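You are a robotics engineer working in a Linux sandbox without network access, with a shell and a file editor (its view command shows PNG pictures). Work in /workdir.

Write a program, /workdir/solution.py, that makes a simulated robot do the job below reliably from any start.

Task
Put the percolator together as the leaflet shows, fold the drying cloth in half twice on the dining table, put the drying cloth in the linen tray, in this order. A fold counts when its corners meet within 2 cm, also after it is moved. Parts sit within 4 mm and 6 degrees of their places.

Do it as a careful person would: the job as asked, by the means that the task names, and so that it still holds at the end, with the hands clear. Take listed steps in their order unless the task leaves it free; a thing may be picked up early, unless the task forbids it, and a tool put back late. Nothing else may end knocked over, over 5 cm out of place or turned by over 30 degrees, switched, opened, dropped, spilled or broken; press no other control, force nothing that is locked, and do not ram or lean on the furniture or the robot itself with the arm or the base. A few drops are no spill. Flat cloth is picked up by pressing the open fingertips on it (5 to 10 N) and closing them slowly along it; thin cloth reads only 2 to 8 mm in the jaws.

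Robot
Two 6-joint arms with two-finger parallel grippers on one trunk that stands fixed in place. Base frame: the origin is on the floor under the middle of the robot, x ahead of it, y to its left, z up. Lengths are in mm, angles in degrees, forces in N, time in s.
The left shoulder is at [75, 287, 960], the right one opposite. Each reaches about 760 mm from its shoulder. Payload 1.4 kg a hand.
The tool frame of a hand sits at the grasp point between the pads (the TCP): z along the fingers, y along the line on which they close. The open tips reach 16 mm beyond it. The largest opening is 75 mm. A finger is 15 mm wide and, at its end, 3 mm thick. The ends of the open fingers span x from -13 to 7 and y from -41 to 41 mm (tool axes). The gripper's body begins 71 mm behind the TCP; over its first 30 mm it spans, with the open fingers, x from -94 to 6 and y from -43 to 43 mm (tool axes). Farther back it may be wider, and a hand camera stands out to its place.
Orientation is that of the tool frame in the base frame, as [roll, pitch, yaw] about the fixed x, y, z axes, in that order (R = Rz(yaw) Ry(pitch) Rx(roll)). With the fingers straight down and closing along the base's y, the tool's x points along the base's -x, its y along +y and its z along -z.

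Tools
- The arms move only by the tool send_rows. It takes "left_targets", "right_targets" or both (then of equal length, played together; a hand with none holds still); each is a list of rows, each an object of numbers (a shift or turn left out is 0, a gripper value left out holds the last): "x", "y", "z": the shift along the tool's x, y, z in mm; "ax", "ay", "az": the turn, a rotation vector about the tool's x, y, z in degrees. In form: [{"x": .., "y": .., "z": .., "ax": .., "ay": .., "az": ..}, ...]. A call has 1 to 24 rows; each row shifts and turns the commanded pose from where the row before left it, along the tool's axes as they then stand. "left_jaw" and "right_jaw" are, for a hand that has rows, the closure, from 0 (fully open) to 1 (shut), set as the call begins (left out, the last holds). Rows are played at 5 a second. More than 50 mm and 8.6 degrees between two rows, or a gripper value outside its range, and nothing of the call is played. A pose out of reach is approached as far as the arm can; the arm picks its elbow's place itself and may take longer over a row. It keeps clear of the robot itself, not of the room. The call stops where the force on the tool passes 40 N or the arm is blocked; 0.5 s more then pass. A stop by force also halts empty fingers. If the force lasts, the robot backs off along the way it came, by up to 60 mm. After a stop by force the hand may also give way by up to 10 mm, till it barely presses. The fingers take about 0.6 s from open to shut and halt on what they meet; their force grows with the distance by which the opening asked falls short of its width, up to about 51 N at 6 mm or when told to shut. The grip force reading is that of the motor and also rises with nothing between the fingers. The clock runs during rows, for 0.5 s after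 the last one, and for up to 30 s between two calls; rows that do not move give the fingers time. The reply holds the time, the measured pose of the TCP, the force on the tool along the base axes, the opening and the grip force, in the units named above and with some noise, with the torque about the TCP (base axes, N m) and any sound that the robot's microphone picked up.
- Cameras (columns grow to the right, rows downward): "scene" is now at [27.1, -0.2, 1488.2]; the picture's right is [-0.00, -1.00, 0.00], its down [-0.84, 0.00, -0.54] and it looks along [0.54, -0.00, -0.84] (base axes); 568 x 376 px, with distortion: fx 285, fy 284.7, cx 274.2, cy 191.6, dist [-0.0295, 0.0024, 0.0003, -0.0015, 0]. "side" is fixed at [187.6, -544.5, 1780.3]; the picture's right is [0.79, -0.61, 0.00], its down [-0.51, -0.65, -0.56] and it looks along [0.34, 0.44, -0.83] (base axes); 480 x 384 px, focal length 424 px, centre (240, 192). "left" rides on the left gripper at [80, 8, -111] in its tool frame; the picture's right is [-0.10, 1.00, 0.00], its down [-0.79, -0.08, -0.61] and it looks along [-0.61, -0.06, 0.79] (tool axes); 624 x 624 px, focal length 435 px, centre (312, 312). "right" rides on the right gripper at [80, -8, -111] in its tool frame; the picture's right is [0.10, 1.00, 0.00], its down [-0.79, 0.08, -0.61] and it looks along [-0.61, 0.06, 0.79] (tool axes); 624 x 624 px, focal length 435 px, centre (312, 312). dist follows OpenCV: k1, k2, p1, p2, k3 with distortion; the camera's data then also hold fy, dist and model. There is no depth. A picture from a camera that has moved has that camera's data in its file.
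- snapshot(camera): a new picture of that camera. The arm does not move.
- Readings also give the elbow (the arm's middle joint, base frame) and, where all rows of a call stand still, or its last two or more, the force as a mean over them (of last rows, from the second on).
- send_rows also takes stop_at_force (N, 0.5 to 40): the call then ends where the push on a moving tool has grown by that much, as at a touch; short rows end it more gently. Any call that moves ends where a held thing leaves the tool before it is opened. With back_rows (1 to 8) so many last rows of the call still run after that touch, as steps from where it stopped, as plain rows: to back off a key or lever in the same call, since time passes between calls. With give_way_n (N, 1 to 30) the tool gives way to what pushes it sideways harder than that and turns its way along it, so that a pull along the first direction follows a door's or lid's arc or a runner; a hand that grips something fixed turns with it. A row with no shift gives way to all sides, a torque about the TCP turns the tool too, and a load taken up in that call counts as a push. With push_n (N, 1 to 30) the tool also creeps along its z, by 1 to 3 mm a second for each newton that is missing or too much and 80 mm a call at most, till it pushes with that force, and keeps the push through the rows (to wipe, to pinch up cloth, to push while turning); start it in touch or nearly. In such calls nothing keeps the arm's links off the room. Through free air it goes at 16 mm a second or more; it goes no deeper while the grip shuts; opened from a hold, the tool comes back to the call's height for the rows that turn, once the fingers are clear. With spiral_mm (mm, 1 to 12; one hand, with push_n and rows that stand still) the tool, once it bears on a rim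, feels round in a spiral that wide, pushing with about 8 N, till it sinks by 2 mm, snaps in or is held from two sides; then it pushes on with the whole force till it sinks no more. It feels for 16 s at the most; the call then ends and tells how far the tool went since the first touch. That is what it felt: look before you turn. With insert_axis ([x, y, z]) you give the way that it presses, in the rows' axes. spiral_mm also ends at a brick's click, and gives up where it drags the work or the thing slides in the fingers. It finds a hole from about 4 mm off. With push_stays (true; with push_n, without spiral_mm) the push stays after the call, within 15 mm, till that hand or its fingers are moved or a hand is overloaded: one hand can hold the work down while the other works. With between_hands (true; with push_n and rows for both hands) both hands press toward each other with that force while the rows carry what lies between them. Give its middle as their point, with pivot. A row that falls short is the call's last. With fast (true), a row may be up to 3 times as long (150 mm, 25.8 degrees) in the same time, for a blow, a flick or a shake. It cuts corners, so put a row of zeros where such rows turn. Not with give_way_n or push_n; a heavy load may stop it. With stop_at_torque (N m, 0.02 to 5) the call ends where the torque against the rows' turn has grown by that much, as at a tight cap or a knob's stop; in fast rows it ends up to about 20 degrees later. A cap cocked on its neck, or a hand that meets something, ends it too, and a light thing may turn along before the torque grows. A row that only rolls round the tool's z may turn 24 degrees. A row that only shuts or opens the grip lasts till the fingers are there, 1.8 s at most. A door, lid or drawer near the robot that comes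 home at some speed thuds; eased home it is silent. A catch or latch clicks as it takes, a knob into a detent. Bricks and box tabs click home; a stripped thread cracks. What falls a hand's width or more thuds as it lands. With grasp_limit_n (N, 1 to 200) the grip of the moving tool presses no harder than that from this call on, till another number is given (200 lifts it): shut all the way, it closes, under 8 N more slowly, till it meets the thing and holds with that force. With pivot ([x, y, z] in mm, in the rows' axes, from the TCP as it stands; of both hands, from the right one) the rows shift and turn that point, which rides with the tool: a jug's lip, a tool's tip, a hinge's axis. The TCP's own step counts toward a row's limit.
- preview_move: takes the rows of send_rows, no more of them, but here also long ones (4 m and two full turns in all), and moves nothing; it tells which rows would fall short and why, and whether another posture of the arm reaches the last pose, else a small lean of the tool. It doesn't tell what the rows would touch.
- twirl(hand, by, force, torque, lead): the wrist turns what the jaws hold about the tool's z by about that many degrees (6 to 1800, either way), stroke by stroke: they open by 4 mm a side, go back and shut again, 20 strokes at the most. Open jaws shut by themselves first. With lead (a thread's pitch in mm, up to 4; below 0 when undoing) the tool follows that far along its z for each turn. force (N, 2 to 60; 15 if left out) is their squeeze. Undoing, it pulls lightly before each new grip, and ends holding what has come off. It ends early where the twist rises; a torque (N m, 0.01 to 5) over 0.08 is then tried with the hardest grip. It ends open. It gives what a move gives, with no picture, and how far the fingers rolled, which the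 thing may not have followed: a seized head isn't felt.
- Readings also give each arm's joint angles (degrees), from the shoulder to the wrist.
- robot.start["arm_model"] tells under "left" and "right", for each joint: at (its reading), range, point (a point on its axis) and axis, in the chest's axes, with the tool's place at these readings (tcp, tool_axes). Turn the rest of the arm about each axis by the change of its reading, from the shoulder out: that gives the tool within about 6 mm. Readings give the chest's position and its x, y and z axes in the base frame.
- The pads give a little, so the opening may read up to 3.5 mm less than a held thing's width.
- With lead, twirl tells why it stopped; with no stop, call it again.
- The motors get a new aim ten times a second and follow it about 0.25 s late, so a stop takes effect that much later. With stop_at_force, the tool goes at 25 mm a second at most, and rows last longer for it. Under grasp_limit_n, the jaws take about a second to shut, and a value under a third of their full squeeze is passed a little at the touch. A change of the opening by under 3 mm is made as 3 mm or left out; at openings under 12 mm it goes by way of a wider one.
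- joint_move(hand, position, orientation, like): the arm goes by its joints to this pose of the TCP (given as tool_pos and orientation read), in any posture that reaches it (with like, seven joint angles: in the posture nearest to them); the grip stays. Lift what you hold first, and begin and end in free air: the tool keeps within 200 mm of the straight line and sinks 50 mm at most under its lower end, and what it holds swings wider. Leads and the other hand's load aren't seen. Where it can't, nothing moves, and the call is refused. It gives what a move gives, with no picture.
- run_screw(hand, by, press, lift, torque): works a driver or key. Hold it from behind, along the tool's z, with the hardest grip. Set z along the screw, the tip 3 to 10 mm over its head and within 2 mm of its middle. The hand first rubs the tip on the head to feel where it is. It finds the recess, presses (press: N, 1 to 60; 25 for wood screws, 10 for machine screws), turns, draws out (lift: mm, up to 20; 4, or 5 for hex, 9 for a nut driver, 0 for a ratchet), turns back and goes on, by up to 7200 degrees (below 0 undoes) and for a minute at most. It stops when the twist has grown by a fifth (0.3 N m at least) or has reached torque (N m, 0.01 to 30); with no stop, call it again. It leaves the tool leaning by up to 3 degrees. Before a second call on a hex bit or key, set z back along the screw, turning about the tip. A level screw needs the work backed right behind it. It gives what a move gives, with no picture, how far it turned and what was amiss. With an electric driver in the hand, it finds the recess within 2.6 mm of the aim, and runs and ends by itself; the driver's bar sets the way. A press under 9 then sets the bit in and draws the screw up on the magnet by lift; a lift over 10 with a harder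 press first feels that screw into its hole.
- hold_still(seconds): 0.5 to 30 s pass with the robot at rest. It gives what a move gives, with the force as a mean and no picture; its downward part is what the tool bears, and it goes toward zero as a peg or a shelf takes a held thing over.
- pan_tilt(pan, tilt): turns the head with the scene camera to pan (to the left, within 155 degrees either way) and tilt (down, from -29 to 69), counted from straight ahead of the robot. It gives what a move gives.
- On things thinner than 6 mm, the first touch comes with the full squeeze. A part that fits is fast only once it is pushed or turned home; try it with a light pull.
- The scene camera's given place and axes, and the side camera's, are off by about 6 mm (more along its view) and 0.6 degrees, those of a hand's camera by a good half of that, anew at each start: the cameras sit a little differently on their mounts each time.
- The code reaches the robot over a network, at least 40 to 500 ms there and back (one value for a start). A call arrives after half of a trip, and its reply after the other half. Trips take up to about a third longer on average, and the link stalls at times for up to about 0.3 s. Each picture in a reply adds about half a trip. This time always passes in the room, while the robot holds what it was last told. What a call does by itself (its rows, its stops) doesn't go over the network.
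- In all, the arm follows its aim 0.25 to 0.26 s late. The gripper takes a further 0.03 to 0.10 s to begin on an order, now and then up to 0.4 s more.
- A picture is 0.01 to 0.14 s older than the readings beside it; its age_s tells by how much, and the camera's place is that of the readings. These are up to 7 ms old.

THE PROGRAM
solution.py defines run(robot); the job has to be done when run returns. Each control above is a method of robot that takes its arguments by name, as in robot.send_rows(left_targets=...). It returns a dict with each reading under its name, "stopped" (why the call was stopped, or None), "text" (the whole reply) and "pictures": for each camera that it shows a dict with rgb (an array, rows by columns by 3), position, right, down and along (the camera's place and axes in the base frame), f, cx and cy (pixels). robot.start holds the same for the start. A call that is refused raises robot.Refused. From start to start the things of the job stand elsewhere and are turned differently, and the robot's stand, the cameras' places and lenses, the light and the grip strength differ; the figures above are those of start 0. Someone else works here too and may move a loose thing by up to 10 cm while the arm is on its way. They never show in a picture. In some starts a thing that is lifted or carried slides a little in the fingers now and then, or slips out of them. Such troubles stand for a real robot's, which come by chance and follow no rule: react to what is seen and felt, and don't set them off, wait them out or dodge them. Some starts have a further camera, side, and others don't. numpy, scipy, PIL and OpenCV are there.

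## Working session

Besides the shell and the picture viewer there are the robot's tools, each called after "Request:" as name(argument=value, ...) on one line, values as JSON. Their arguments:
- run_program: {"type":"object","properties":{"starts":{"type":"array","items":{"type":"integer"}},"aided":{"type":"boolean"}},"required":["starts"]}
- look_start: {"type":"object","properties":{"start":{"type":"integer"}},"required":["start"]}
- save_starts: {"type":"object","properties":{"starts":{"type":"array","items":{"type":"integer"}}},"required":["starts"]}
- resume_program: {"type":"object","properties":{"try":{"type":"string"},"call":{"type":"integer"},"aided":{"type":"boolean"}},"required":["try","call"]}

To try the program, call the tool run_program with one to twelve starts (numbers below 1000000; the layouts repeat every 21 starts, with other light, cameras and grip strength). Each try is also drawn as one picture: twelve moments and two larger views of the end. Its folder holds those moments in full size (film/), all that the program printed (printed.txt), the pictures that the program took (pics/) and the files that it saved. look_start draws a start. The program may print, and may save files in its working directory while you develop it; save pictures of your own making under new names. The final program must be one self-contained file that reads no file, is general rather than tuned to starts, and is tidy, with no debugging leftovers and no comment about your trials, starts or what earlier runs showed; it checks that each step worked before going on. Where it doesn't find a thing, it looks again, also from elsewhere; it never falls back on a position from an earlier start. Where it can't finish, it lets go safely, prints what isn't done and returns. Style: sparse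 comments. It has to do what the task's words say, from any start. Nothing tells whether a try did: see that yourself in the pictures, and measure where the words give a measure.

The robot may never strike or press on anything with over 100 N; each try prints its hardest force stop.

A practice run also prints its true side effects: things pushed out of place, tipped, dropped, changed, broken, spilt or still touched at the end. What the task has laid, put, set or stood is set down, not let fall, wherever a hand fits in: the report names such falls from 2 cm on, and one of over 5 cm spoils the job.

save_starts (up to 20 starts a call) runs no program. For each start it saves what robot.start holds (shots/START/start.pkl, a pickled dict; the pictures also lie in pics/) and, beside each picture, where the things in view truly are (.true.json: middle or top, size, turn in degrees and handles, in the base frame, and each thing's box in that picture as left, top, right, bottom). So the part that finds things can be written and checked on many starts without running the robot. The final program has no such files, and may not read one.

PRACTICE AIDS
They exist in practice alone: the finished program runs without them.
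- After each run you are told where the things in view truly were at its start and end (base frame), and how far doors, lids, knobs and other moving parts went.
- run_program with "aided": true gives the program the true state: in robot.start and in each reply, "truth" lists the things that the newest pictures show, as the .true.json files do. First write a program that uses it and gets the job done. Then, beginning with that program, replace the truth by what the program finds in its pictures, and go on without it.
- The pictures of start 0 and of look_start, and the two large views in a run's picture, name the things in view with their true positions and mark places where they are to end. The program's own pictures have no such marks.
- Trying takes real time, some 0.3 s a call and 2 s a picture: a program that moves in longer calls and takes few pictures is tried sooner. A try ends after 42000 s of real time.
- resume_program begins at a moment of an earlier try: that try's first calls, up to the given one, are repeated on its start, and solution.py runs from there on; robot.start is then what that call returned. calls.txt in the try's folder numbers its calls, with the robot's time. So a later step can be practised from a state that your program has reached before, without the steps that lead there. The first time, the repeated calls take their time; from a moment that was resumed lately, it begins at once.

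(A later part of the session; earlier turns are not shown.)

```bash
cd /workdir && cat dev/src/c_room.py dev/src/d_drive.py dev/src/e_find.py
```

```text
def box_distance(points, middle, half, yaw=0.0):
    beyond = np.abs((points - middle) @ rot(UP * yaw * DEG)) - half
    return norm(np.maximum(beyond, 0)) + np.minimum(beyond.max(-1), 0)


def hand_balls(arm, width):
    """Balls (x, y, z, radius) that outline a hand in its tool frame."""
    balls = []
    for z, side in itertools.product(np.r_[16:-50:-4, -57, -63, -69], (-1, 1)):
        thick, far = (np.interp(z, Fingers.DEPTHS, v) for v in (Fingers.THICKNESS, Fingers.FAR_SIDE))
        corners = [(5.4, thick), (far, 0), (far, thick)] + [(5.4, 0), (far / 3, thick), (far / 1.5, thick)] * int(z % 12 == 4 or z < -50)
        balls += [(x, side * (width / 2 + y), z, 0) for x, y in corners]
    balls += [(x, y, -76, 10) for x in (-86, -65, -44, -23, -2) for y in (-36, -12, 12, 36)]
    balls += [(x, y, -102, 16) for x in (-80, -44, -8) for y in (-30, 30)]
    balls += [(-44, 0, -125, 36), (-44, 0, -165, 36), (5, 0, -130, 13), (30, 0, -130, 13), (55, 0, -130, 13)]
    return np.array(balls + [(87, -9 * arm.mirror, -123, 20)])


class Room:
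    """What stands about, for keeping the arms clear of it."""

    def __init__(self, belief):
        self.parts = {name: Part(name, belief) for name in SHAPES}
        self.arms = {}
        self.pot_yaw, self.leaflet, self.tray = 0.0, None, Tray("tray", belief)

    def standing(self):
        return [part for part in self.parts.values() if part.known and not isinstance(part.carrier, Arm)]

    def distance(self, points, skip=()):
        """From these points to the nearest thing other than the table."""
        gaps = [box_distance(points, [0, 0, 600], [162, 470, 268])]
        for part in self.standing():
            if part not in skip:
                p, R = part.pose()
                gaps.append(part.shape.distance((points - p) @ R))
        if self.parts["pot"].known:
            x, y, z = np.moveaxis((points - self.parts["pot"].at()) @ rot(UP * self.pot_yaw * DEG), -1, 0)
            wings = np.hypot(np.maximum(np.abs(x) - 85, 0), np.maximum(np.abs(z - 68) - 39, 0))
            gaps.append(np.hypot(np.hypot(wings, np.maximum(52 - np.abs(x), 0)), y) - 8)
        if self.leaflet:
            gaps.append(self.leaflet.distance(points))
        if self.tray.known and self.tray not in skip:
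            p, R = self.tray.pose()
            gaps.append(box_distance(points, p, np.r_[Tray.HALF, Tray.HEIGHT], heading(R[:, 0])))
        return np.min(gaps, 0)

    def balls(self, arm, q, width=None, load=True):
        """Centres and radii of the balls that outline an arm and its load, for a batch of joint angles."""
        p, R, axes, joints = arm.true_chain(q)
        balls = hand_balls(arm, arm.width if width is None else width)
        if load and arm.load:
            (tool_p, tool_R), (load_p, load_R) = arm.pose(), arm.load.pose()
            skin = np.array([r * level(yaw) + z * UP for r, z in arm.load.shape.section if z == 0 or r > 20
                             for yaw in range(0, 360, 45)])
            balls = np.vstack([balls, np.c_[(skin @ load_R.T + load_p - tool_p) @ tool_R, np.zeros(len(skin))]])
        links = np.concatenate([joints[..., 3:5, :], joints[..., 4:5, :] - 25 * axes[..., 4:5, :] * arm.mirror,
                                (joints[..., 2:3, :] + 2 * joints[..., 3:4, :]) / 3], -2)
        centres = np.concatenate([balls[:, :3] @ R.swapaxes(-1, -2) + p[..., None, :], links], -2)
        return centres, np.r_[balls[:, 3], 45, 38, 38, 42]

    def clearance(self, arm, q, width=None, skip=(), load=True, table=0.0):
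        """Least gap between an arm and all else; the fingers' gap to the table counts as greater by `table`."""
        centres, radii = self.balls(arm, q, width, load)
        gaps = np.minimum(self.distance(centres, skip), centres[..., 2] - TABLE + table * (radii == 0)) - radii
        gaps = np.minimum(gaps, norm((centres - arm.base)[..., :2]) - radii - 32 + np.maximum(centres[..., 2] - 1050, 0))
        other = self.arms["left" if arm.side == "right" else "right"]
        theirs, their_radii = self.balls(other, other.q)
        big, their_big = radii > 15, their_radii > 15
        apart = norm(centres[..., big, None, :] - theirs[their_big]) - radii[big, None] - their_radii[their_big]
        return np.minimum(gaps.min(-1), apart.min((-1, -2)) - 25)

    def route(self, arm, goal, margin=20.0):
        """Joint angles from here to the goal, by way of raised poses where the direct way is not clear."""
        ends, stops = np.array([arm.q, goal]), []
        for q in ends:
            p, R = arm.true_chain(q)[:2]
            inward = unit((arm.base - p) * [1, 1, 0])
            shifts = [up * UP + back * inward for up in (30, 70, 120, 180, 250) for back in (0, 50, 120)]
            stops.append([q] + list(arm.solve(p + np.array(shifts), R, lever=25)[0]))
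        allowed = np.minimum(self.clearance(arm, ends) - 0.5, margin)
        tips, known = arm.true_chain(ends)[0], {}

        def leg(a, b):
            if (a, b) not in known:
                first, last = stops[a[0]][a[1]], stops[b[0]][b[1]]
                qs = np.linspace(first, last, int(np.abs(last - first).max() / 0.03) + 2)
                away = norm(arm.true_chain(qs)[0][:, None] - tips)
                wanted = np.minimum((allowed + 0.25 * np.maximum(away - 25, 0)).min(1), margin)
                known[a, b] = (self.clearance(arm, qs) - wanted).min(), qs
            return known[a, b]

        places = [arm.true_chain(np.array(qs))[0] for qs in stops]
        ways = sorted(itertools.product(range(len(stops[0])), repeat=2), key=lambda w: norm(
            np.diff([tips[0], places[0][w[0]], places[1][w[1]], tips[1]], axis=0)).sum())
        best = -np.inf, None
        for i, j in ways:
            legs, worst = [((0, 0), (0, i)), ((1, j), (1, 0)), ((0, i), (1, j))], np.inf
            for a, b in legs:
                worst = min(worst, leg(a, b)[0]) if worst > best[0] else worst
            if worst > best[0]:
                best = worst, np.vstack([leg(*legs[k])[1] for k in (0, 2, 1)])
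            if worst >= 0:
                break
        LOG("route", i, j, round(best[0], 1), allowed)  #D
        if best[0] < -0.8 * margin:
            raise Trouble(f"no clear way for the {arm.side} arm")
        return best[1]


def between(start, goal, step, turn=7.5, count=1):
    """Poses along the straight way to the goal, at most a step and a turn apart."""
    swing = rotvec(goal[1] @ start[1].T)
    count = max(count, int(max(norm(goal[0] - start[0]) / step, norm(swing) / DEG / turn)) + 1)
    return [(start[0] + (goal[0] - start[0]) * k / count, rot(swing * k / count) @ start[1]) for k in range(1, count + 1)]


class Driver:
    """Moves the arms in true coordinates and takes the pictures."""

    def __init__(self, robot):
        self.robot, self.belief = robot, Belief()
        self.room = Room(self.belief)
        self.room.arms = self.arms = {side: Arm(side, robot.start, self.belief) for side in ("left", "right")}
        self.left, self.right, self.parts = self.arms["left"], self.arms["right"], self.room.parts
        self.cloth = Cloth("cloth", self.belief)
        self.fingers = {side: Fingers(arm) for side, arm in self.arms.items()}

    def take(self, reply, moved=()):
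        cut_short = reply["stopped"] or "short" in reply["text"]
        for arm in self.arms.values():
            arm.read(reply)
            if cut_short and arm in moved:
                arm.aim = arm.p, arm.R
        self.reply = reply; _LOG[2] += 1  #D
        if "short" in reply["text"]: LOG("SHORT", " | ".join(l for l in reply["text"].splitlines() if "short" in l)[:600])  #D
        if reply["stopped"]: LOG("STOP", reply["stopped"])  #D
        LOG("   t", reply["time"], *[(a.side[0], a.pose()[0].round(1), (a.p - a.aim[0]).round(1), a.force, a.width) for a in moved], level=2)  #D
        return reply["stopped"]

    def play(self, paths, rest=1, **options):
        """Send the arms through these poses, given as the readings count; says why they stopped, if they did."""
        count, rows = max(map(len, paths.values())) + rest, {}
        for arm, path in paths.items():
            path = [arm.aim] + list(path)
            path += path[-1:] * (count + 1 - len(path))
            rows[arm] = [(dict(zip(("x", "y", "z", "ax", "ay", "az"),
                                   map(float, np.r_[(b[0] - a[0]) @ a[1], rotvec(a[1].T @ b[1]) / DEG]))), b)
                         for a, b in zip(path, path[1:])]
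        for k in range(0, count, 24):
            for arm in rows:
                arm.aim = rows[arm][k:k + 24][-1][1]
            targets = {arm.side + "_targets": [row for row, _ in rows[arm][k:k + 24]] for arm in rows}
            stopped = self.take(self.robot.send_rows(**targets, **options), rows)
            if stopped:
                return stopped
        return None

    def glide(self, arm, p, R, step=30.0, **options):
        """Straight to a true pose."""
        return self.play({arm: between(arm.aim, arm.reading_for(p, R), step)}, **options)

    def nudge(self, arm, shift, turn=np.zeros(3), step=20.0, via=(), **options):
        """Shift the commanded pose, by way of points given from the end."""
        end, R, path = arm.aim[0] + shift, rot(turn) @ arm.aim[1], [arm.aim]
        for offset in [*via, 0]:
            path += between(path[-1], (end + offset, R), step)
        return self.play({arm: path[1:]}, **options)

    def settle(self, arm, p, R, within=1.0, tries=4):
        for _ in range(tries):
            now_p, now_R = arm.pose()
            turn = rotvec(R @ now_R.T)
            if norm(p - now_p) < within and norm(turn) < within * DEG or self.nudge(arm, p - now_p, turn):
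                return

    def travel(self, arm, p, R, lever=200.0):
        """To a true pose by a clear way."""
        qs = self.room.route(arm, arm.solve(p, R, lever)[0])
        poses, path, step = list(zip(*arm.chain(qs)[:2])), [arm.aim], 32 if arm.load else 45
        for pose, after in zip(poses, poses[1:] + [None]):
            if after is None or len(between(path[-1], after, step)) > 1:
                path += between(path[-1], pose, step + 3, 8.3)
        stopped = self.play({arm: path[1:]}, rest=2)
        if stopped:
            raise Trouble(f"the {arm.side} arm was stopped on its way: {stopped}")
        if norm(arm.aim[0] - arm.p) > 7 or norm(rotvec(arm.aim[1] @ arm.R.T)) > 2.5 * DEG:
            LOG("RESYNC", arm.aim[0] - arm.p, rotvec(arm.aim[1] @ arm.R.T) / DEG)  #D
            arm.aim = arm.p, arm.R

    def park(self, arm):
        p = np.array([190, -520 * arm.mirror, 1020.0])
        if norm(arm.pose()[0] - p) > 30:
            self.travel(arm, p, facing(-55 * arm.mirror, 5))

    def jaws(self, arm, width, rest=3, **options):
        return self.play({arm: []}, rest, **{arm.side + "_jaw": float(np.clip(1 - width / 75, 0, 1))}, **options)

    def view(self, camera):
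        reply = self.robot.snapshot(camera=camera)
        NOTE(reply); STATE(self, camera, reply["pictures"][camera])  #D
        return View(reply["pictures"][camera], camera, self.belief, self.arms.get(camera))

    def covers(self, view):
        things = [part for part in self.parts.values() if part.known] + [self.room.leaflet, self.fingers.get(view.name)]
        return [thing for thing in things if thing]

    def calibrate(self, arm):
        """Find how the hand's camera sits, from its own fingers."""
        for width in (75, 24, 48):
            self.jaws(arm, width, rest=5)
            view = self.view(arm.side)
            match = track(view, [self.fingers[arm.side]], [])
            LOG("calibrate", arm.side, match, self.belief[arm.side + " mount"])  #D


BY_SIZE = ("pot", "lid", "cup", "plate", "stem", "knob", "spring")
SPOTS = grid(np.arange(190, 860, 4), np.arange(-660, 240, 4), [TABLE]).reshape(-1, 3)


class Finder(Driver):
    """Finds the things on the table, and finds them again when they have been moved."""

    def __init__(self, robot):
        super().__init__(robot)
        self.scene, self.pot_votes, self.first_places = None, np.zeros(36), []

    def survey(self):
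        for arm in self.arms.values():
            self.park(arm)
            self.calibrate(arm)
        self.overview()
        for name in BY_SIZE:
            if not self.parts[name].sure:
                self.locate(self.parts[name])
        self.first_places = [part.at() for part in self.parts.values()]
        track(self.scene, self.loose(), self.covers(self.scene))
        self.find_furniture(self.scene)

    def overview(self):
        self.park(self.right)
        self.scene = self.view("scene")
        self.find_furniture(self.scene)
        for part in self.loose():
            if not part.sure:
                self.search(self.scene, part)
        self.vote_on_pot(self.scene)
        SHOW(self, self.scene, self.loose(), {})  #D

    def loose(self):
        return [self.parts[name] for name in BY_SIZE if not self.parts[name].carrier]

    def stack(self):
        return [self.parts[name] for name in BY_SIZE if self.parts[name].seated or name == "pot"]

    def find_furniture(self, view):
        """Find the leaflet and the tray; tells whether the tray was seen."""
        tints, tray = view.tints(), self.room.tray
        foot, yaw, score = self.sweep(view, -np.clip(tints[..., 2], -1.2, 0.3), Leaflet.marks(), (480, 820), (-300, 400), range(-20, 21, 10), 0.1)
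        LOG("leaflet", foot, yaw, score)  #D
        if score > 0.7:
            self.room.leaflet = Leaflet(foot, yaw)
        warmth = np.clip(-tints[..., 0] - tints[..., 1], -0.05, 0.5)
        place, yaw, score = self.sweep(view, warmth, tray.marks(), (280, 740), (100, 760), range(-90, 90, 10), 0.05)
        LOG("tray", place, yaw, score)  #D
        if score > 0.45:
            tray.put(place, yaw, 8)
            match = track(view, [tray], [])
            LOG("tray fit", match, self.belief["tray"], TRUE("tray"))  #D
        return score > 0.45

    @staticmethod
    def sweep(view, tone, marks, xs, ys, yaws, floor):
        """The place and yaw at which the marks fit best, coarsely and then finely."""
        xs, ys = np.arange(*xs, 12), np.arange(*ys, 12)
        for blur in (2.0, 1.5):
            tries, smooth = grid(xs, ys, [TABLE]).reshape(-1, 3), cv2.GaussianBlur(tone, (0, 0), blur)
            scores = np.array([view.match(smooth, marks, tries, yaw, floor) for yaw in yaws])
            k, i = np.unravel_index(scores.argmax(), scores.shape)
            place, yaw = tries[i], yaws[k]
            xs, ys, yaws = place[0] + np.arange(-15, 16, 3), place[1] + np.arange(-15, 16, 3), yaw + np.arange(-8, 9, 2)
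        return place, yaw, scores.max()

    @staticmethod
    def colour_fit(view, part, places):
        tone = view.likeness(part.name) - view.likeness("table")
        return view.match(tone, part.shape.marks(), places, heading(places - view.pose()[0]), 0.8)

    def follow(self, view, parts):
        """Fit these parts to a picture. Once the lid hides the pot, it speaks for it."""
        lid = self.parts["lid"]
        covered = lid.seated and lid.carrier in parts
        matches = track(view, [lid] * covered + [part for part in parts if not (covered and part is lid)], self.covers(view))
        if covered and (matches["lid"] or 0) > (matches["pot"] or 0):
            matches["pot"] = matches["lid"]
        return matches

    def search(self, view, part):
        """Look for a part anywhere in a picture: its colour proposes places, its edges decide."""
        eye, pixels = view.pose()[0], view.project(SPOTS + part.shape.height / 4 * UP)
        glow = cv2.dilate(view.likeness(part.name) * view.free(), None, iterations=4)
        coloured = view.shows(pixels) & (sample(glow, pixels.reshape(2, -1, 2)).ravel() > 0.4)
        places, behind = SPOTS[coloured], view.cast(pixels[coloured])
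        others = [cover for cover in self.covers(view) if cover not in (self.stack() if part.name == "pot" else [part])]
        for other in others:
            free = ~other.hides(behind, eye)
            if other in self.room.standing():
                free &= norm((places - other.at())[:, :2]) > other.shape.radius + part.shape.radius - 8
            places, behind = places[free], behind[free]
        if not len(places):
            return False
        scores, before, known, best = self.colour_fit(view, part, places), self.belief.save(), part.known, (0, None)
        for _ in range(4):
            place, score = places[scores.argmax()], scores.max()
            if score < (0.5 if view.arm else 0.3):
                break
            scores[norm(places - place) < part.shape.radius + 12] = 0
            part.put(place, 40)
            middle = part.at(part.shape.height / 2)
            sight = view.motion(middle[None])[0] @ (part.twist() - view.twist())
            self.belief.update(self.belief.save(), sight * norm(middle - eye) / view.f / (2 + part.shape.height / 40), np.zeros(2))
            match = self.follow(view, [part])[part.name] or 0
            LOG("    candidate", part.name, place[:2], score, match)  #D
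            if match > 0.62 and match + score > best[0]:
                best = match + score, self.belief.save()
            self.belief.restore(before)
        part.known = known or bool(best[0])
        if best[0]:
            self.belief.restore(best[1])
            self.belief.loosen([part.name], [1, 1, 0, 0, 0])
            part.sure = bool(view.arm)
            LOG("found", part.name, view.name, part.at())  #D
            if part.name == "pot":
                self.pot_votes *= 0
        return bool(best[0])

    def vote_on_pot(self, view):
        """Which way spout and handle stand out, from all pictures so far."""
        pot, eye = self.parts["pot"], view.pose()[0]
        if pot.known:
            wings = polyline([(66, 0, 45), (76, 0, 62), (76, 0, 92)], 6)
            points = np.vstack([wings, wings * [-1, 1, 1]]) @ rot(np.outer(np.arange(36) * 5 * DEG, UP)).swapaxes(-1, -2) + pot.at()
            pixels = view.project(points)
            counted = view.shows(pixels) & (sample(view.free(), pixels) > 0.9)
            for part in self.room.standing():
                counted[counted] = ~part.hides(view.cast(pixels[counted]), eye)
            tone = cv2.dilate(np.maximum(view.likeness("pot"), view.tints()[..., 2] < -1.2), None)
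            self.pot_votes += ((sample(tone, pixels) - 0.4) * counted).sum(1)
            self.room.pot_yaw = 5.0 * self.pot_votes.argmax()

    def scan(self, view, wanted=None):
        """Fit all loose parts to a hand's picture, and search it for those that are not where they were."""
        parts = [part for part in self.loose() if part.sure]
        for part in parts:
            self.belief.loosen([part.name], [0.4, 0.4, 0, 0, 0])
        matches = self.follow(view, parts)
        for part in self.loose():
            match = matches.get(part.name)
            if match is not None and match < MATCH and self.in_plain_sight(view, part):
                LOG("DOUBT", part.name, match)  #D
                part.sure = False
            if (not part.sure or part is wanted and (match or 0) < MATCH) and self.search(view, part):
                matches[part.name] = 1.0
        for part in self.loose():
            if part.known and not part.sure and part.name not in matches:
                before, match = self.belief.save(), self.follow(view, [part])[part.name] or 0
                part.sure = match > 0.75 and self.colour_fit(view, part, part.at()[None])[0] > 0.2
                if part.sure:
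                    matches[part.name] = match
                else:
                    self.belief.restore(before)
        SHOW(self, view, self.loose(), matches)  #D
        if (matches.get("pot") or 0) > MATCH:
            self.vote_on_pot(view)
        return matches

    def in_plain_sight(self, view, part):
        points = part.shape.marks()[0][:48] + part.at()
        seen = view.shows(view.project(points))
        for cover in self.covers(view):
            if cover is not part:
                seen[seen] = ~cover.hides(points[seen], view.pose()[0])
        return seen.mean() > 0.7

    def lookout(self, arm, target, swing=0.0, height=185.0):
        """A picture from where this hand's camera has a clear view of the target."""
        swings, pitches = grid(np.arange(-60, 61, 15), np.arange(-14, 56, 8)).reshape(-1, 2).T
        R = facing(heading(target - arm.base) + swings, pitches)
        p = target + height * R[..., 2] / R[:, 2:, 2]
        q, miss = arm.solve(p, R)
        cost = (np.abs(swings - swing) + np.abs(pitches - 10) + 1000 * (miss > 1)
                + 10 * np.maximum(35 - self.room.clearance(arm, q), 0))
        rim = target + 12 * level(np.arange(0, 360, 90)) + 4 * UP
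        for part in self.room.standing():
            if norm((part.at() - target)[:2]) > 25:
                cost += [150 * part.hides(rim, eye).mean() for eye in p + R @ arm.mount[0]]
        self.travel(arm, p[cost.argmin()], R[cost.argmin()])
        return self.view(arm.side)

    def locate(self, part):
        """Make sure of where a part stands, looking from more and more places."""
        part.sure = False
        for attempt in range(3):
            for swing in (0, 45, -45):
                if part.known and not part.sure:
                    self.scan(self.lookout(self.right, part.at() * [1, 1, 0] + TABLE * UP, swing), part)
            if part.sure:
                return
            part.known, pot = part.name == "pot" and part.known, self.parts["pot"]
            if attempt == 1:
                middle = pot.at() if pot.known else self.right.base * [0, 1, 0] + [450, 0, TABLE]
                for yaw, swing in ((0, 45), (-40, -45), (40, 45), (-100, 0), (180, 0), (110, 0)):
                    self.scan(self.lookout(self.right, middle + 150 * level(yaw), swing), part)
                    if part.sure:
                        return
            elif attempt == 0:
                self.overview()
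        raise Trouble(f"the {part.name} was not found")
```

```bash
cd /workdir && cat dev/src/a_core.py; cat dev/x36.py
```

```text
"""Put the percolator together, fold the drying cloth twice and lay it in the linen tray."""
import itertools
from collections import namedtuple

import cv2
import numpy as np
from scipy.ndimage import distance_transform_edt
from scipy.spatial.transform import Rotation

TABLE = 750.0
EYE = np.eye(3)
UP = EYE[2]
DEG = np.pi / 180
MATCH = 0.5


class Trouble(Exception):
    """A step has failed."""


def rot(vector):
    return Rotation.from_rotvec(np.reshape(vector, (-1, 3))).as_matrix().reshape(np.shape(vector) + (3,))


def rotvec(matrix):
    return Rotation.from_matrix(np.reshape(matrix, (-1, 3, 3))).as_rotvec().reshape(np.shape(matrix)[:-1])


def norm(v):
    return np.linalg.norm(v, axis=-1)


def unit(v):
    return v / (norm(v)[..., None] + 1e-12)


def skew(v):
    return np.cross(EYE, v)


def heading(v):
    return np.arctan2(v[..., 1], v[..., 0]) / DEG


def level(yaw):
    return np.stack([np.cos(yaw * DEG), np.sin(yaw * DEG), 0.0 * yaw], -1)


def grid(*axes):
    return np.stack(np.meshgrid(*axes, indexing="ij"), -1).astype(float)


def polyline(corners, step):
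    corners = np.array(corners, float)
    return np.vstack([np.linspace(a, b, int(norm(b - a) / step) + 2) for a, b in zip(corners, corners[1:])])


def facing(yaw, pitch, spin=0.0):
    """Tool axes with the fingers leaning out from straight down by pitch, toward yaw."""
    turns = [rot(np.multiply.outer(angle, axis) * DEG) for angle, axis in ((yaw, UP), (180.0 - pitch, EYE[1]), (spin, UP))]
    return turns[0] @ turns[1] @ turns[2]


def twists(point, axes):
    """Twists (v, w) of shifts along, and of turns about, three axes through a point."""
    return np.block([[axes, skew(point) @ axes], [np.zeros((3, 3)), axes]])


class Belief:
    """One Gaussian over all that is uncertain: arm errors, camera errors and the places of things."""

    def __init__(self):
        self.mean, self.cov, self.index = np.zeros(0), np.zeros((0, 0)), {}

    def __getitem__(self, name):
        return self.mean[self.index[name]]

    def reset(self, name, mean, spread):
        if name not in self.index:
            self.index[name] = slice(len(self.mean), len(self.mean) + len(spread))
            self.mean, self.cov = np.pad(self.mean, (0, len(spread))), np.pad(self.cov, (0, len(spread)))
        i = self.index[name]
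        self.mean[i] = mean
        self.cov[i, :] = self.cov[:, i] = 0
        self.cov[i, i] = np.diag(np.square(spread))

    def loosen(self, names, spread):
        """Allow for a change that these blocks have all made alike."""
        change = sum(self.place(name, np.diag(spread)) for name in names)
        self.cov = self.cov + change.T @ change

    def place(self, name, block):
        """Widen the derivatives by one block to derivatives by the whole state."""
        whole = np.zeros((len(block), len(self.mean)))
        whole[:, self.index[name]] = block
        return whole

    def save(self):
        return self.mean.copy(), self.cov.copy()

    def restore(self, saved):
        self.mean, self.cov = saved[0].copy(), saved[1].copy()

    def update(self, prior, rows, misses):
        """One Gauss-Newton step from the prior; rows and misses are in standard deviations."""
        mean, cov = prior
        basis, rows = np.linalg.qr(rows)
        misses = basis.T @ misses + rows @ (self.mean - mean)
        gain = np.linalg.solve(rows @ cov @ rows.T + np.eye(len(rows)), rows @ cov).T
        keep = np.eye(len(mean)) - gain @ rows
        self.mean, self.cov = mean + gain @ misses, keep @ cov @ keep.T + gain @ gain.T


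class Arm:
    """Kinematics of one arm, and where its tool truly is."""

    JOINTS = [0, 1, 3, 4, 5, 6]
    MASSES = np.triu(np.tile([1.2, 1.0, 0.4, 0.4, 0.7], (5, 1)))
    ERRORS = np.r_[np.array([0.9, 0.3, 0.35, 4.0, 2.4, 2.2]) * DEG,      # zero points
                   np.array([0.05, 0.04, 0.27, 0.9, 0.5]) * DEG,         # sag per N m
                   np.full(5, 0.15 * DEG),                               # backlash
                   20, 6, 3.5, 0.4 * DEG, 0.6 * DEG,                     # place of the base
                   0.8, 0.8, 0.8,                                        # link lengths
                   4, 4, 4,                                              # drift as the elbow straightens
                   1.2, 1.2, 1.2, np.full(3, 0.3 * DEG)]                 # seat of the hand
    SOFTNESS = np.array([0.7, 0.72, 0.75, 4.8, 4.3, 4.5]) * DEG           # give per N m
    PLAY = np.r_[np.array([0.09, 0.015, 0.025, 0.04, 0.07, 0.04]) * DEG, 0.2, 0.2, 0.2]

    def __init__(self, side, start, belief):
        self.side, self.belief = side, belief
        self.mirror = 1 if side == "right" else -1
        model, chest = start["arm_model"][side], np.array(start["chest position"])
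        self.zero = np.array(model["at"])[self.JOINTS] * DEG
        self.limits = (np.array(model["range"])[self.JOINTS] + [[3, -3], [3, -3], [12, -3], [3, -3], [4, -4], [4, -4]]).T * DEG
        self.points = np.array(model["point"])[self.JOINTS] + chest
        self.axes = unit(np.array(model["axis"])[self.JOINTS])
        self.skews = [skew(axis) for axis in self.axes]
        self.tcp = np.array(model["tcp"]) + chest
        self.tcp_axes = rot(rotvec(np.array(model["tool_axes"]).T))
        self.base = self.points[0]
        self.read(start)
        p, R = picture_pose(start["pictures"][side])
        self.mount = (p - self.p) @ self.R, self.R.T @ R
        self.aim, self.load = (self.p, self.R), None
        belief.reset(side, 0, self.ERRORS)
        belief.reset(side + " play", 0, self.PLAY)
        belief.reset(side + " mount", 0, [4, 3.5, 4.5] + [0.35 * DEG] * 3)
        # Over the middle of the table, the readings are off by degrees but only by a few millimetres.
        for offset in ([330, 0, 830], [440, 110, 830], [440, -110, 830]):
            chain, (basis, _) = self.errors(self.solve(self.base * [1, 1, 0] + offset, facing(0, 5))[0])
            belief.update(belief.save(), belief.place(side, (basis[:, :3] + np.cross(basis[:, 3:], chain[0])).T / 4), np.zeros(3))
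        self.first_doubt = belief.cov[belief.index[side], belief.index[side]].copy()

    def doubt(self):
        """Trust what has been learned about this arm a little less."""
        block = self.belief.index[self.side]
        self.belief.cov[block, block] += 0.1 * self.first_doubt

    def read(self, reply):
        self.p = np.array(reply[self.side + "_tool_pos"])
        self.R = Rotation.from_euler("xyz", reply[self.side + "_orientation"], degrees=True).as_matrix()
        self.q = np.array(reply[self.side + "_joint angles"])[self.JOINTS] * DEG
        self.width = reply[self.side + "_gripper_width"]
        self.force = np.array(reply[self.side + "_ft_force"])
        self.basis = self.errors(self.q)[1]

    def chain(self, q):
        """Tool place, tool axes, joint axes and joint points for a batch of joint angles."""
        R, shift, axes, points = np.broadcast_to(EYE, q.shape[:-1] + (3, 3)), 0, [], []
        for i, K in enumerate(self.skews):
            axes.append(R @ self.axes[i])
            points.append(R @ self.points[i] + shift)
            angle = (q[..., i] - self.zero[i])[..., None, None]
            R = R @ (EYE + np.sin(angle) * K + (1 - np.cos(angle)) * (K @ K))
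            shift = points[-1] - R @ self.points[i]
        return R @ self.tcp + shift, R @ self.tcp_axes, np.stack(axes, -2), np.stack(points, -2)

    def errors(self, q):
        """The chain at these joint angles, and the tool's twists per unit of each arm error and of play."""
        p, R, axes, points = chain = self.chain(q)
        joints = np.concatenate([np.cross(points, axes), axes], -1)
        centres = np.concatenate([(points[..., 1:3, :] + points[..., 2:4, :]) / 2, points[..., 4:, :],
                                  (p + R @ [-40, 0, -90])[..., None, :]], -2)
        levers = self.MASSES @ centres - self.MASSES.sum(1)[:, None] * points[..., 1:, :]
        torque = -0.00981 * np.cross(axes[..., 1:, :], levers)[..., 2:]
        links = unit(np.diff(points[..., 1:5, :], axis=-2)) @ np.eye(3, 6)
        base = np.broadcast_to(twists(self.base, EYE).T, joints.shape)
        drift = np.eye(3, 6) * np.maximum(1.5 - q[..., 2, None, None] / (60 * DEG), 0) ** 3
        loaded, tool = joints[..., 1:, :], R.swapaxes(-1, -2)
        seat = [tool @ np.eye(3, 6), np.concatenate([np.cross(p[..., None, :], tool), tool], -1)]
        return chain, (np.concatenate([joints, loaded * torque, loaded * np.tanh(torque / 0.05), base[..., :5, :], links, drift, *seat], -2),
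                       np.concatenate([joints, base[..., :3, :]], -2))

    def corrected(self, p, R, basis):
        twist = self.belief[self.side] @ basis[0] + self.belief[self.side + " play"] @ basis[1]
        return p + twist[..., :3] + np.cross(twist[..., 3:], p), rot(twist[..., 3:]) @ R

    def pose(self):
        return self.corrected(self.p, self.R, self.basis)

    def tip(self):
        p, R = self.pose()
        return p + 16 * R[:, 2]

    def twist(self):
        return self.belief.place(self.side, self.basis[0].T) + self.belief.place(self.side + " play", self.basis[1].T)

    def true_chain(self, q):
        chain, basis = self.errors(q)
        return self.corrected(*chain[:2], basis) + chain[2:]

    def solve(self, p, R, lever=200.0, chain=None):
        """Joint angles for a batch of true poses, and by how much they miss; a short lever lets the tool lean."""
        p, R = np.broadcast_arrays(np.asarray(p, float)[..., None], R)
        p = p[..., 0]
        q = np.zeros(p.shape[:-1] + (6,)) + np.array([0, 30, 90, 45, 90, 0]) * DEG
        q[..., 0] = heading(p - 150 * R[..., 2] - self.base) * DEG * self.axes[0, 2]
        for k in range(24):
            p0, R0, axes, points = (chain or self.true_chain)(q) if k > 5 else self.chain(q)
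            miss = np.concatenate([p - p0, lever * rotvec(R @ R0.swapaxes(-1, -2))], -1)[..., None]
            if k > 5 and np.abs(miss).max() < 0.03:
                break
            J = np.concatenate([np.cross(axes, p0[..., None, :] - points), lever * axes], -1)
            pull = (J @ miss)[..., 0]
            J = J * ~((q <= self.limits[0]) & (pull < 0) | (q >= self.limits[1]) & (pull > 0))[..., None]
            step = np.linalg.solve(J @ J.swapaxes(-1, -2) + 100 * np.eye(6), J @ miss)[..., 0]
            q = np.clip(q + step / np.maximum(1, np.abs(step).max(-1, keepdims=True) / 0.35), *self.limits)
        return q, norm(miss[..., 0])

    def stance(self, tip, R, chain=None):
        """The pose nearest to these tool axes in which the fingertips reach this place."""
        for _ in range(2):
            R = (chain or self.true_chain)(self.solve(tip - 16 * R[..., 2], R, 25, chain)[0])[1]
        return tip - 16 * R[..., 2], R

    def lead(self, force):
        """The shift and turn of the command that make the fingertips press with this force where they are."""
        p, R, axes, points = self.chain(self.q)
        led_p, led_R = self.chain(self.q + self.SOFTNESS * (np.cross(axes, self.tip() - points) @ force) / 1000)[:2]
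        return led_p - p, led_R @ R.T

    def reading_for(self, p, R):
        """What the readings say when the tool is truly at these poses."""
        chain, basis = self.errors(self.solve(p, R)[0])
        true_p, true_R = self.corrected(*chain[:2], basis)
        return p + chain[0] - true_p, chain[1] @ true_R.swapaxes(-1, -2) @ R


def picture_pose(picture):
    axes = np.array([picture["right"], picture["down"], picture["along"]], float).T
    return np.array(picture["position"], float), rot(rotvec(axes))


def checkpoint(robot,cls):
    import glob,re
    for f in sorted(glob.glob('/workdir/runs/*/k*.pkl'))[::-1]:
        if int(f.split('/')[3][:3])<95: break
        try: j=AGAIN(cls,robot,f)
        except Exception: continue
        if max(norm(a.p-robot.start[a.side+'_tool_pos']) for a in j.arms.values())<0.6:
            LOG('FROM',f); NEXTPAR(robot,re.search(r'start(\d+)',f)[1]); return j,f.split('_')[-1][:-4]
    raise Exception('no checkpoint')
def run(robot):
    j,name=checkpoint(robot,Job)
    try:
        if name in STEPS: j.assemble()
        if name in STEPS or name in('assembled','flat'): j.fold()
        if name=='scooped': j.carry()
        else: j.stow()
    except Trouble as e: print('GAVE UP',e); LOG('GAVE UP',e)
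```

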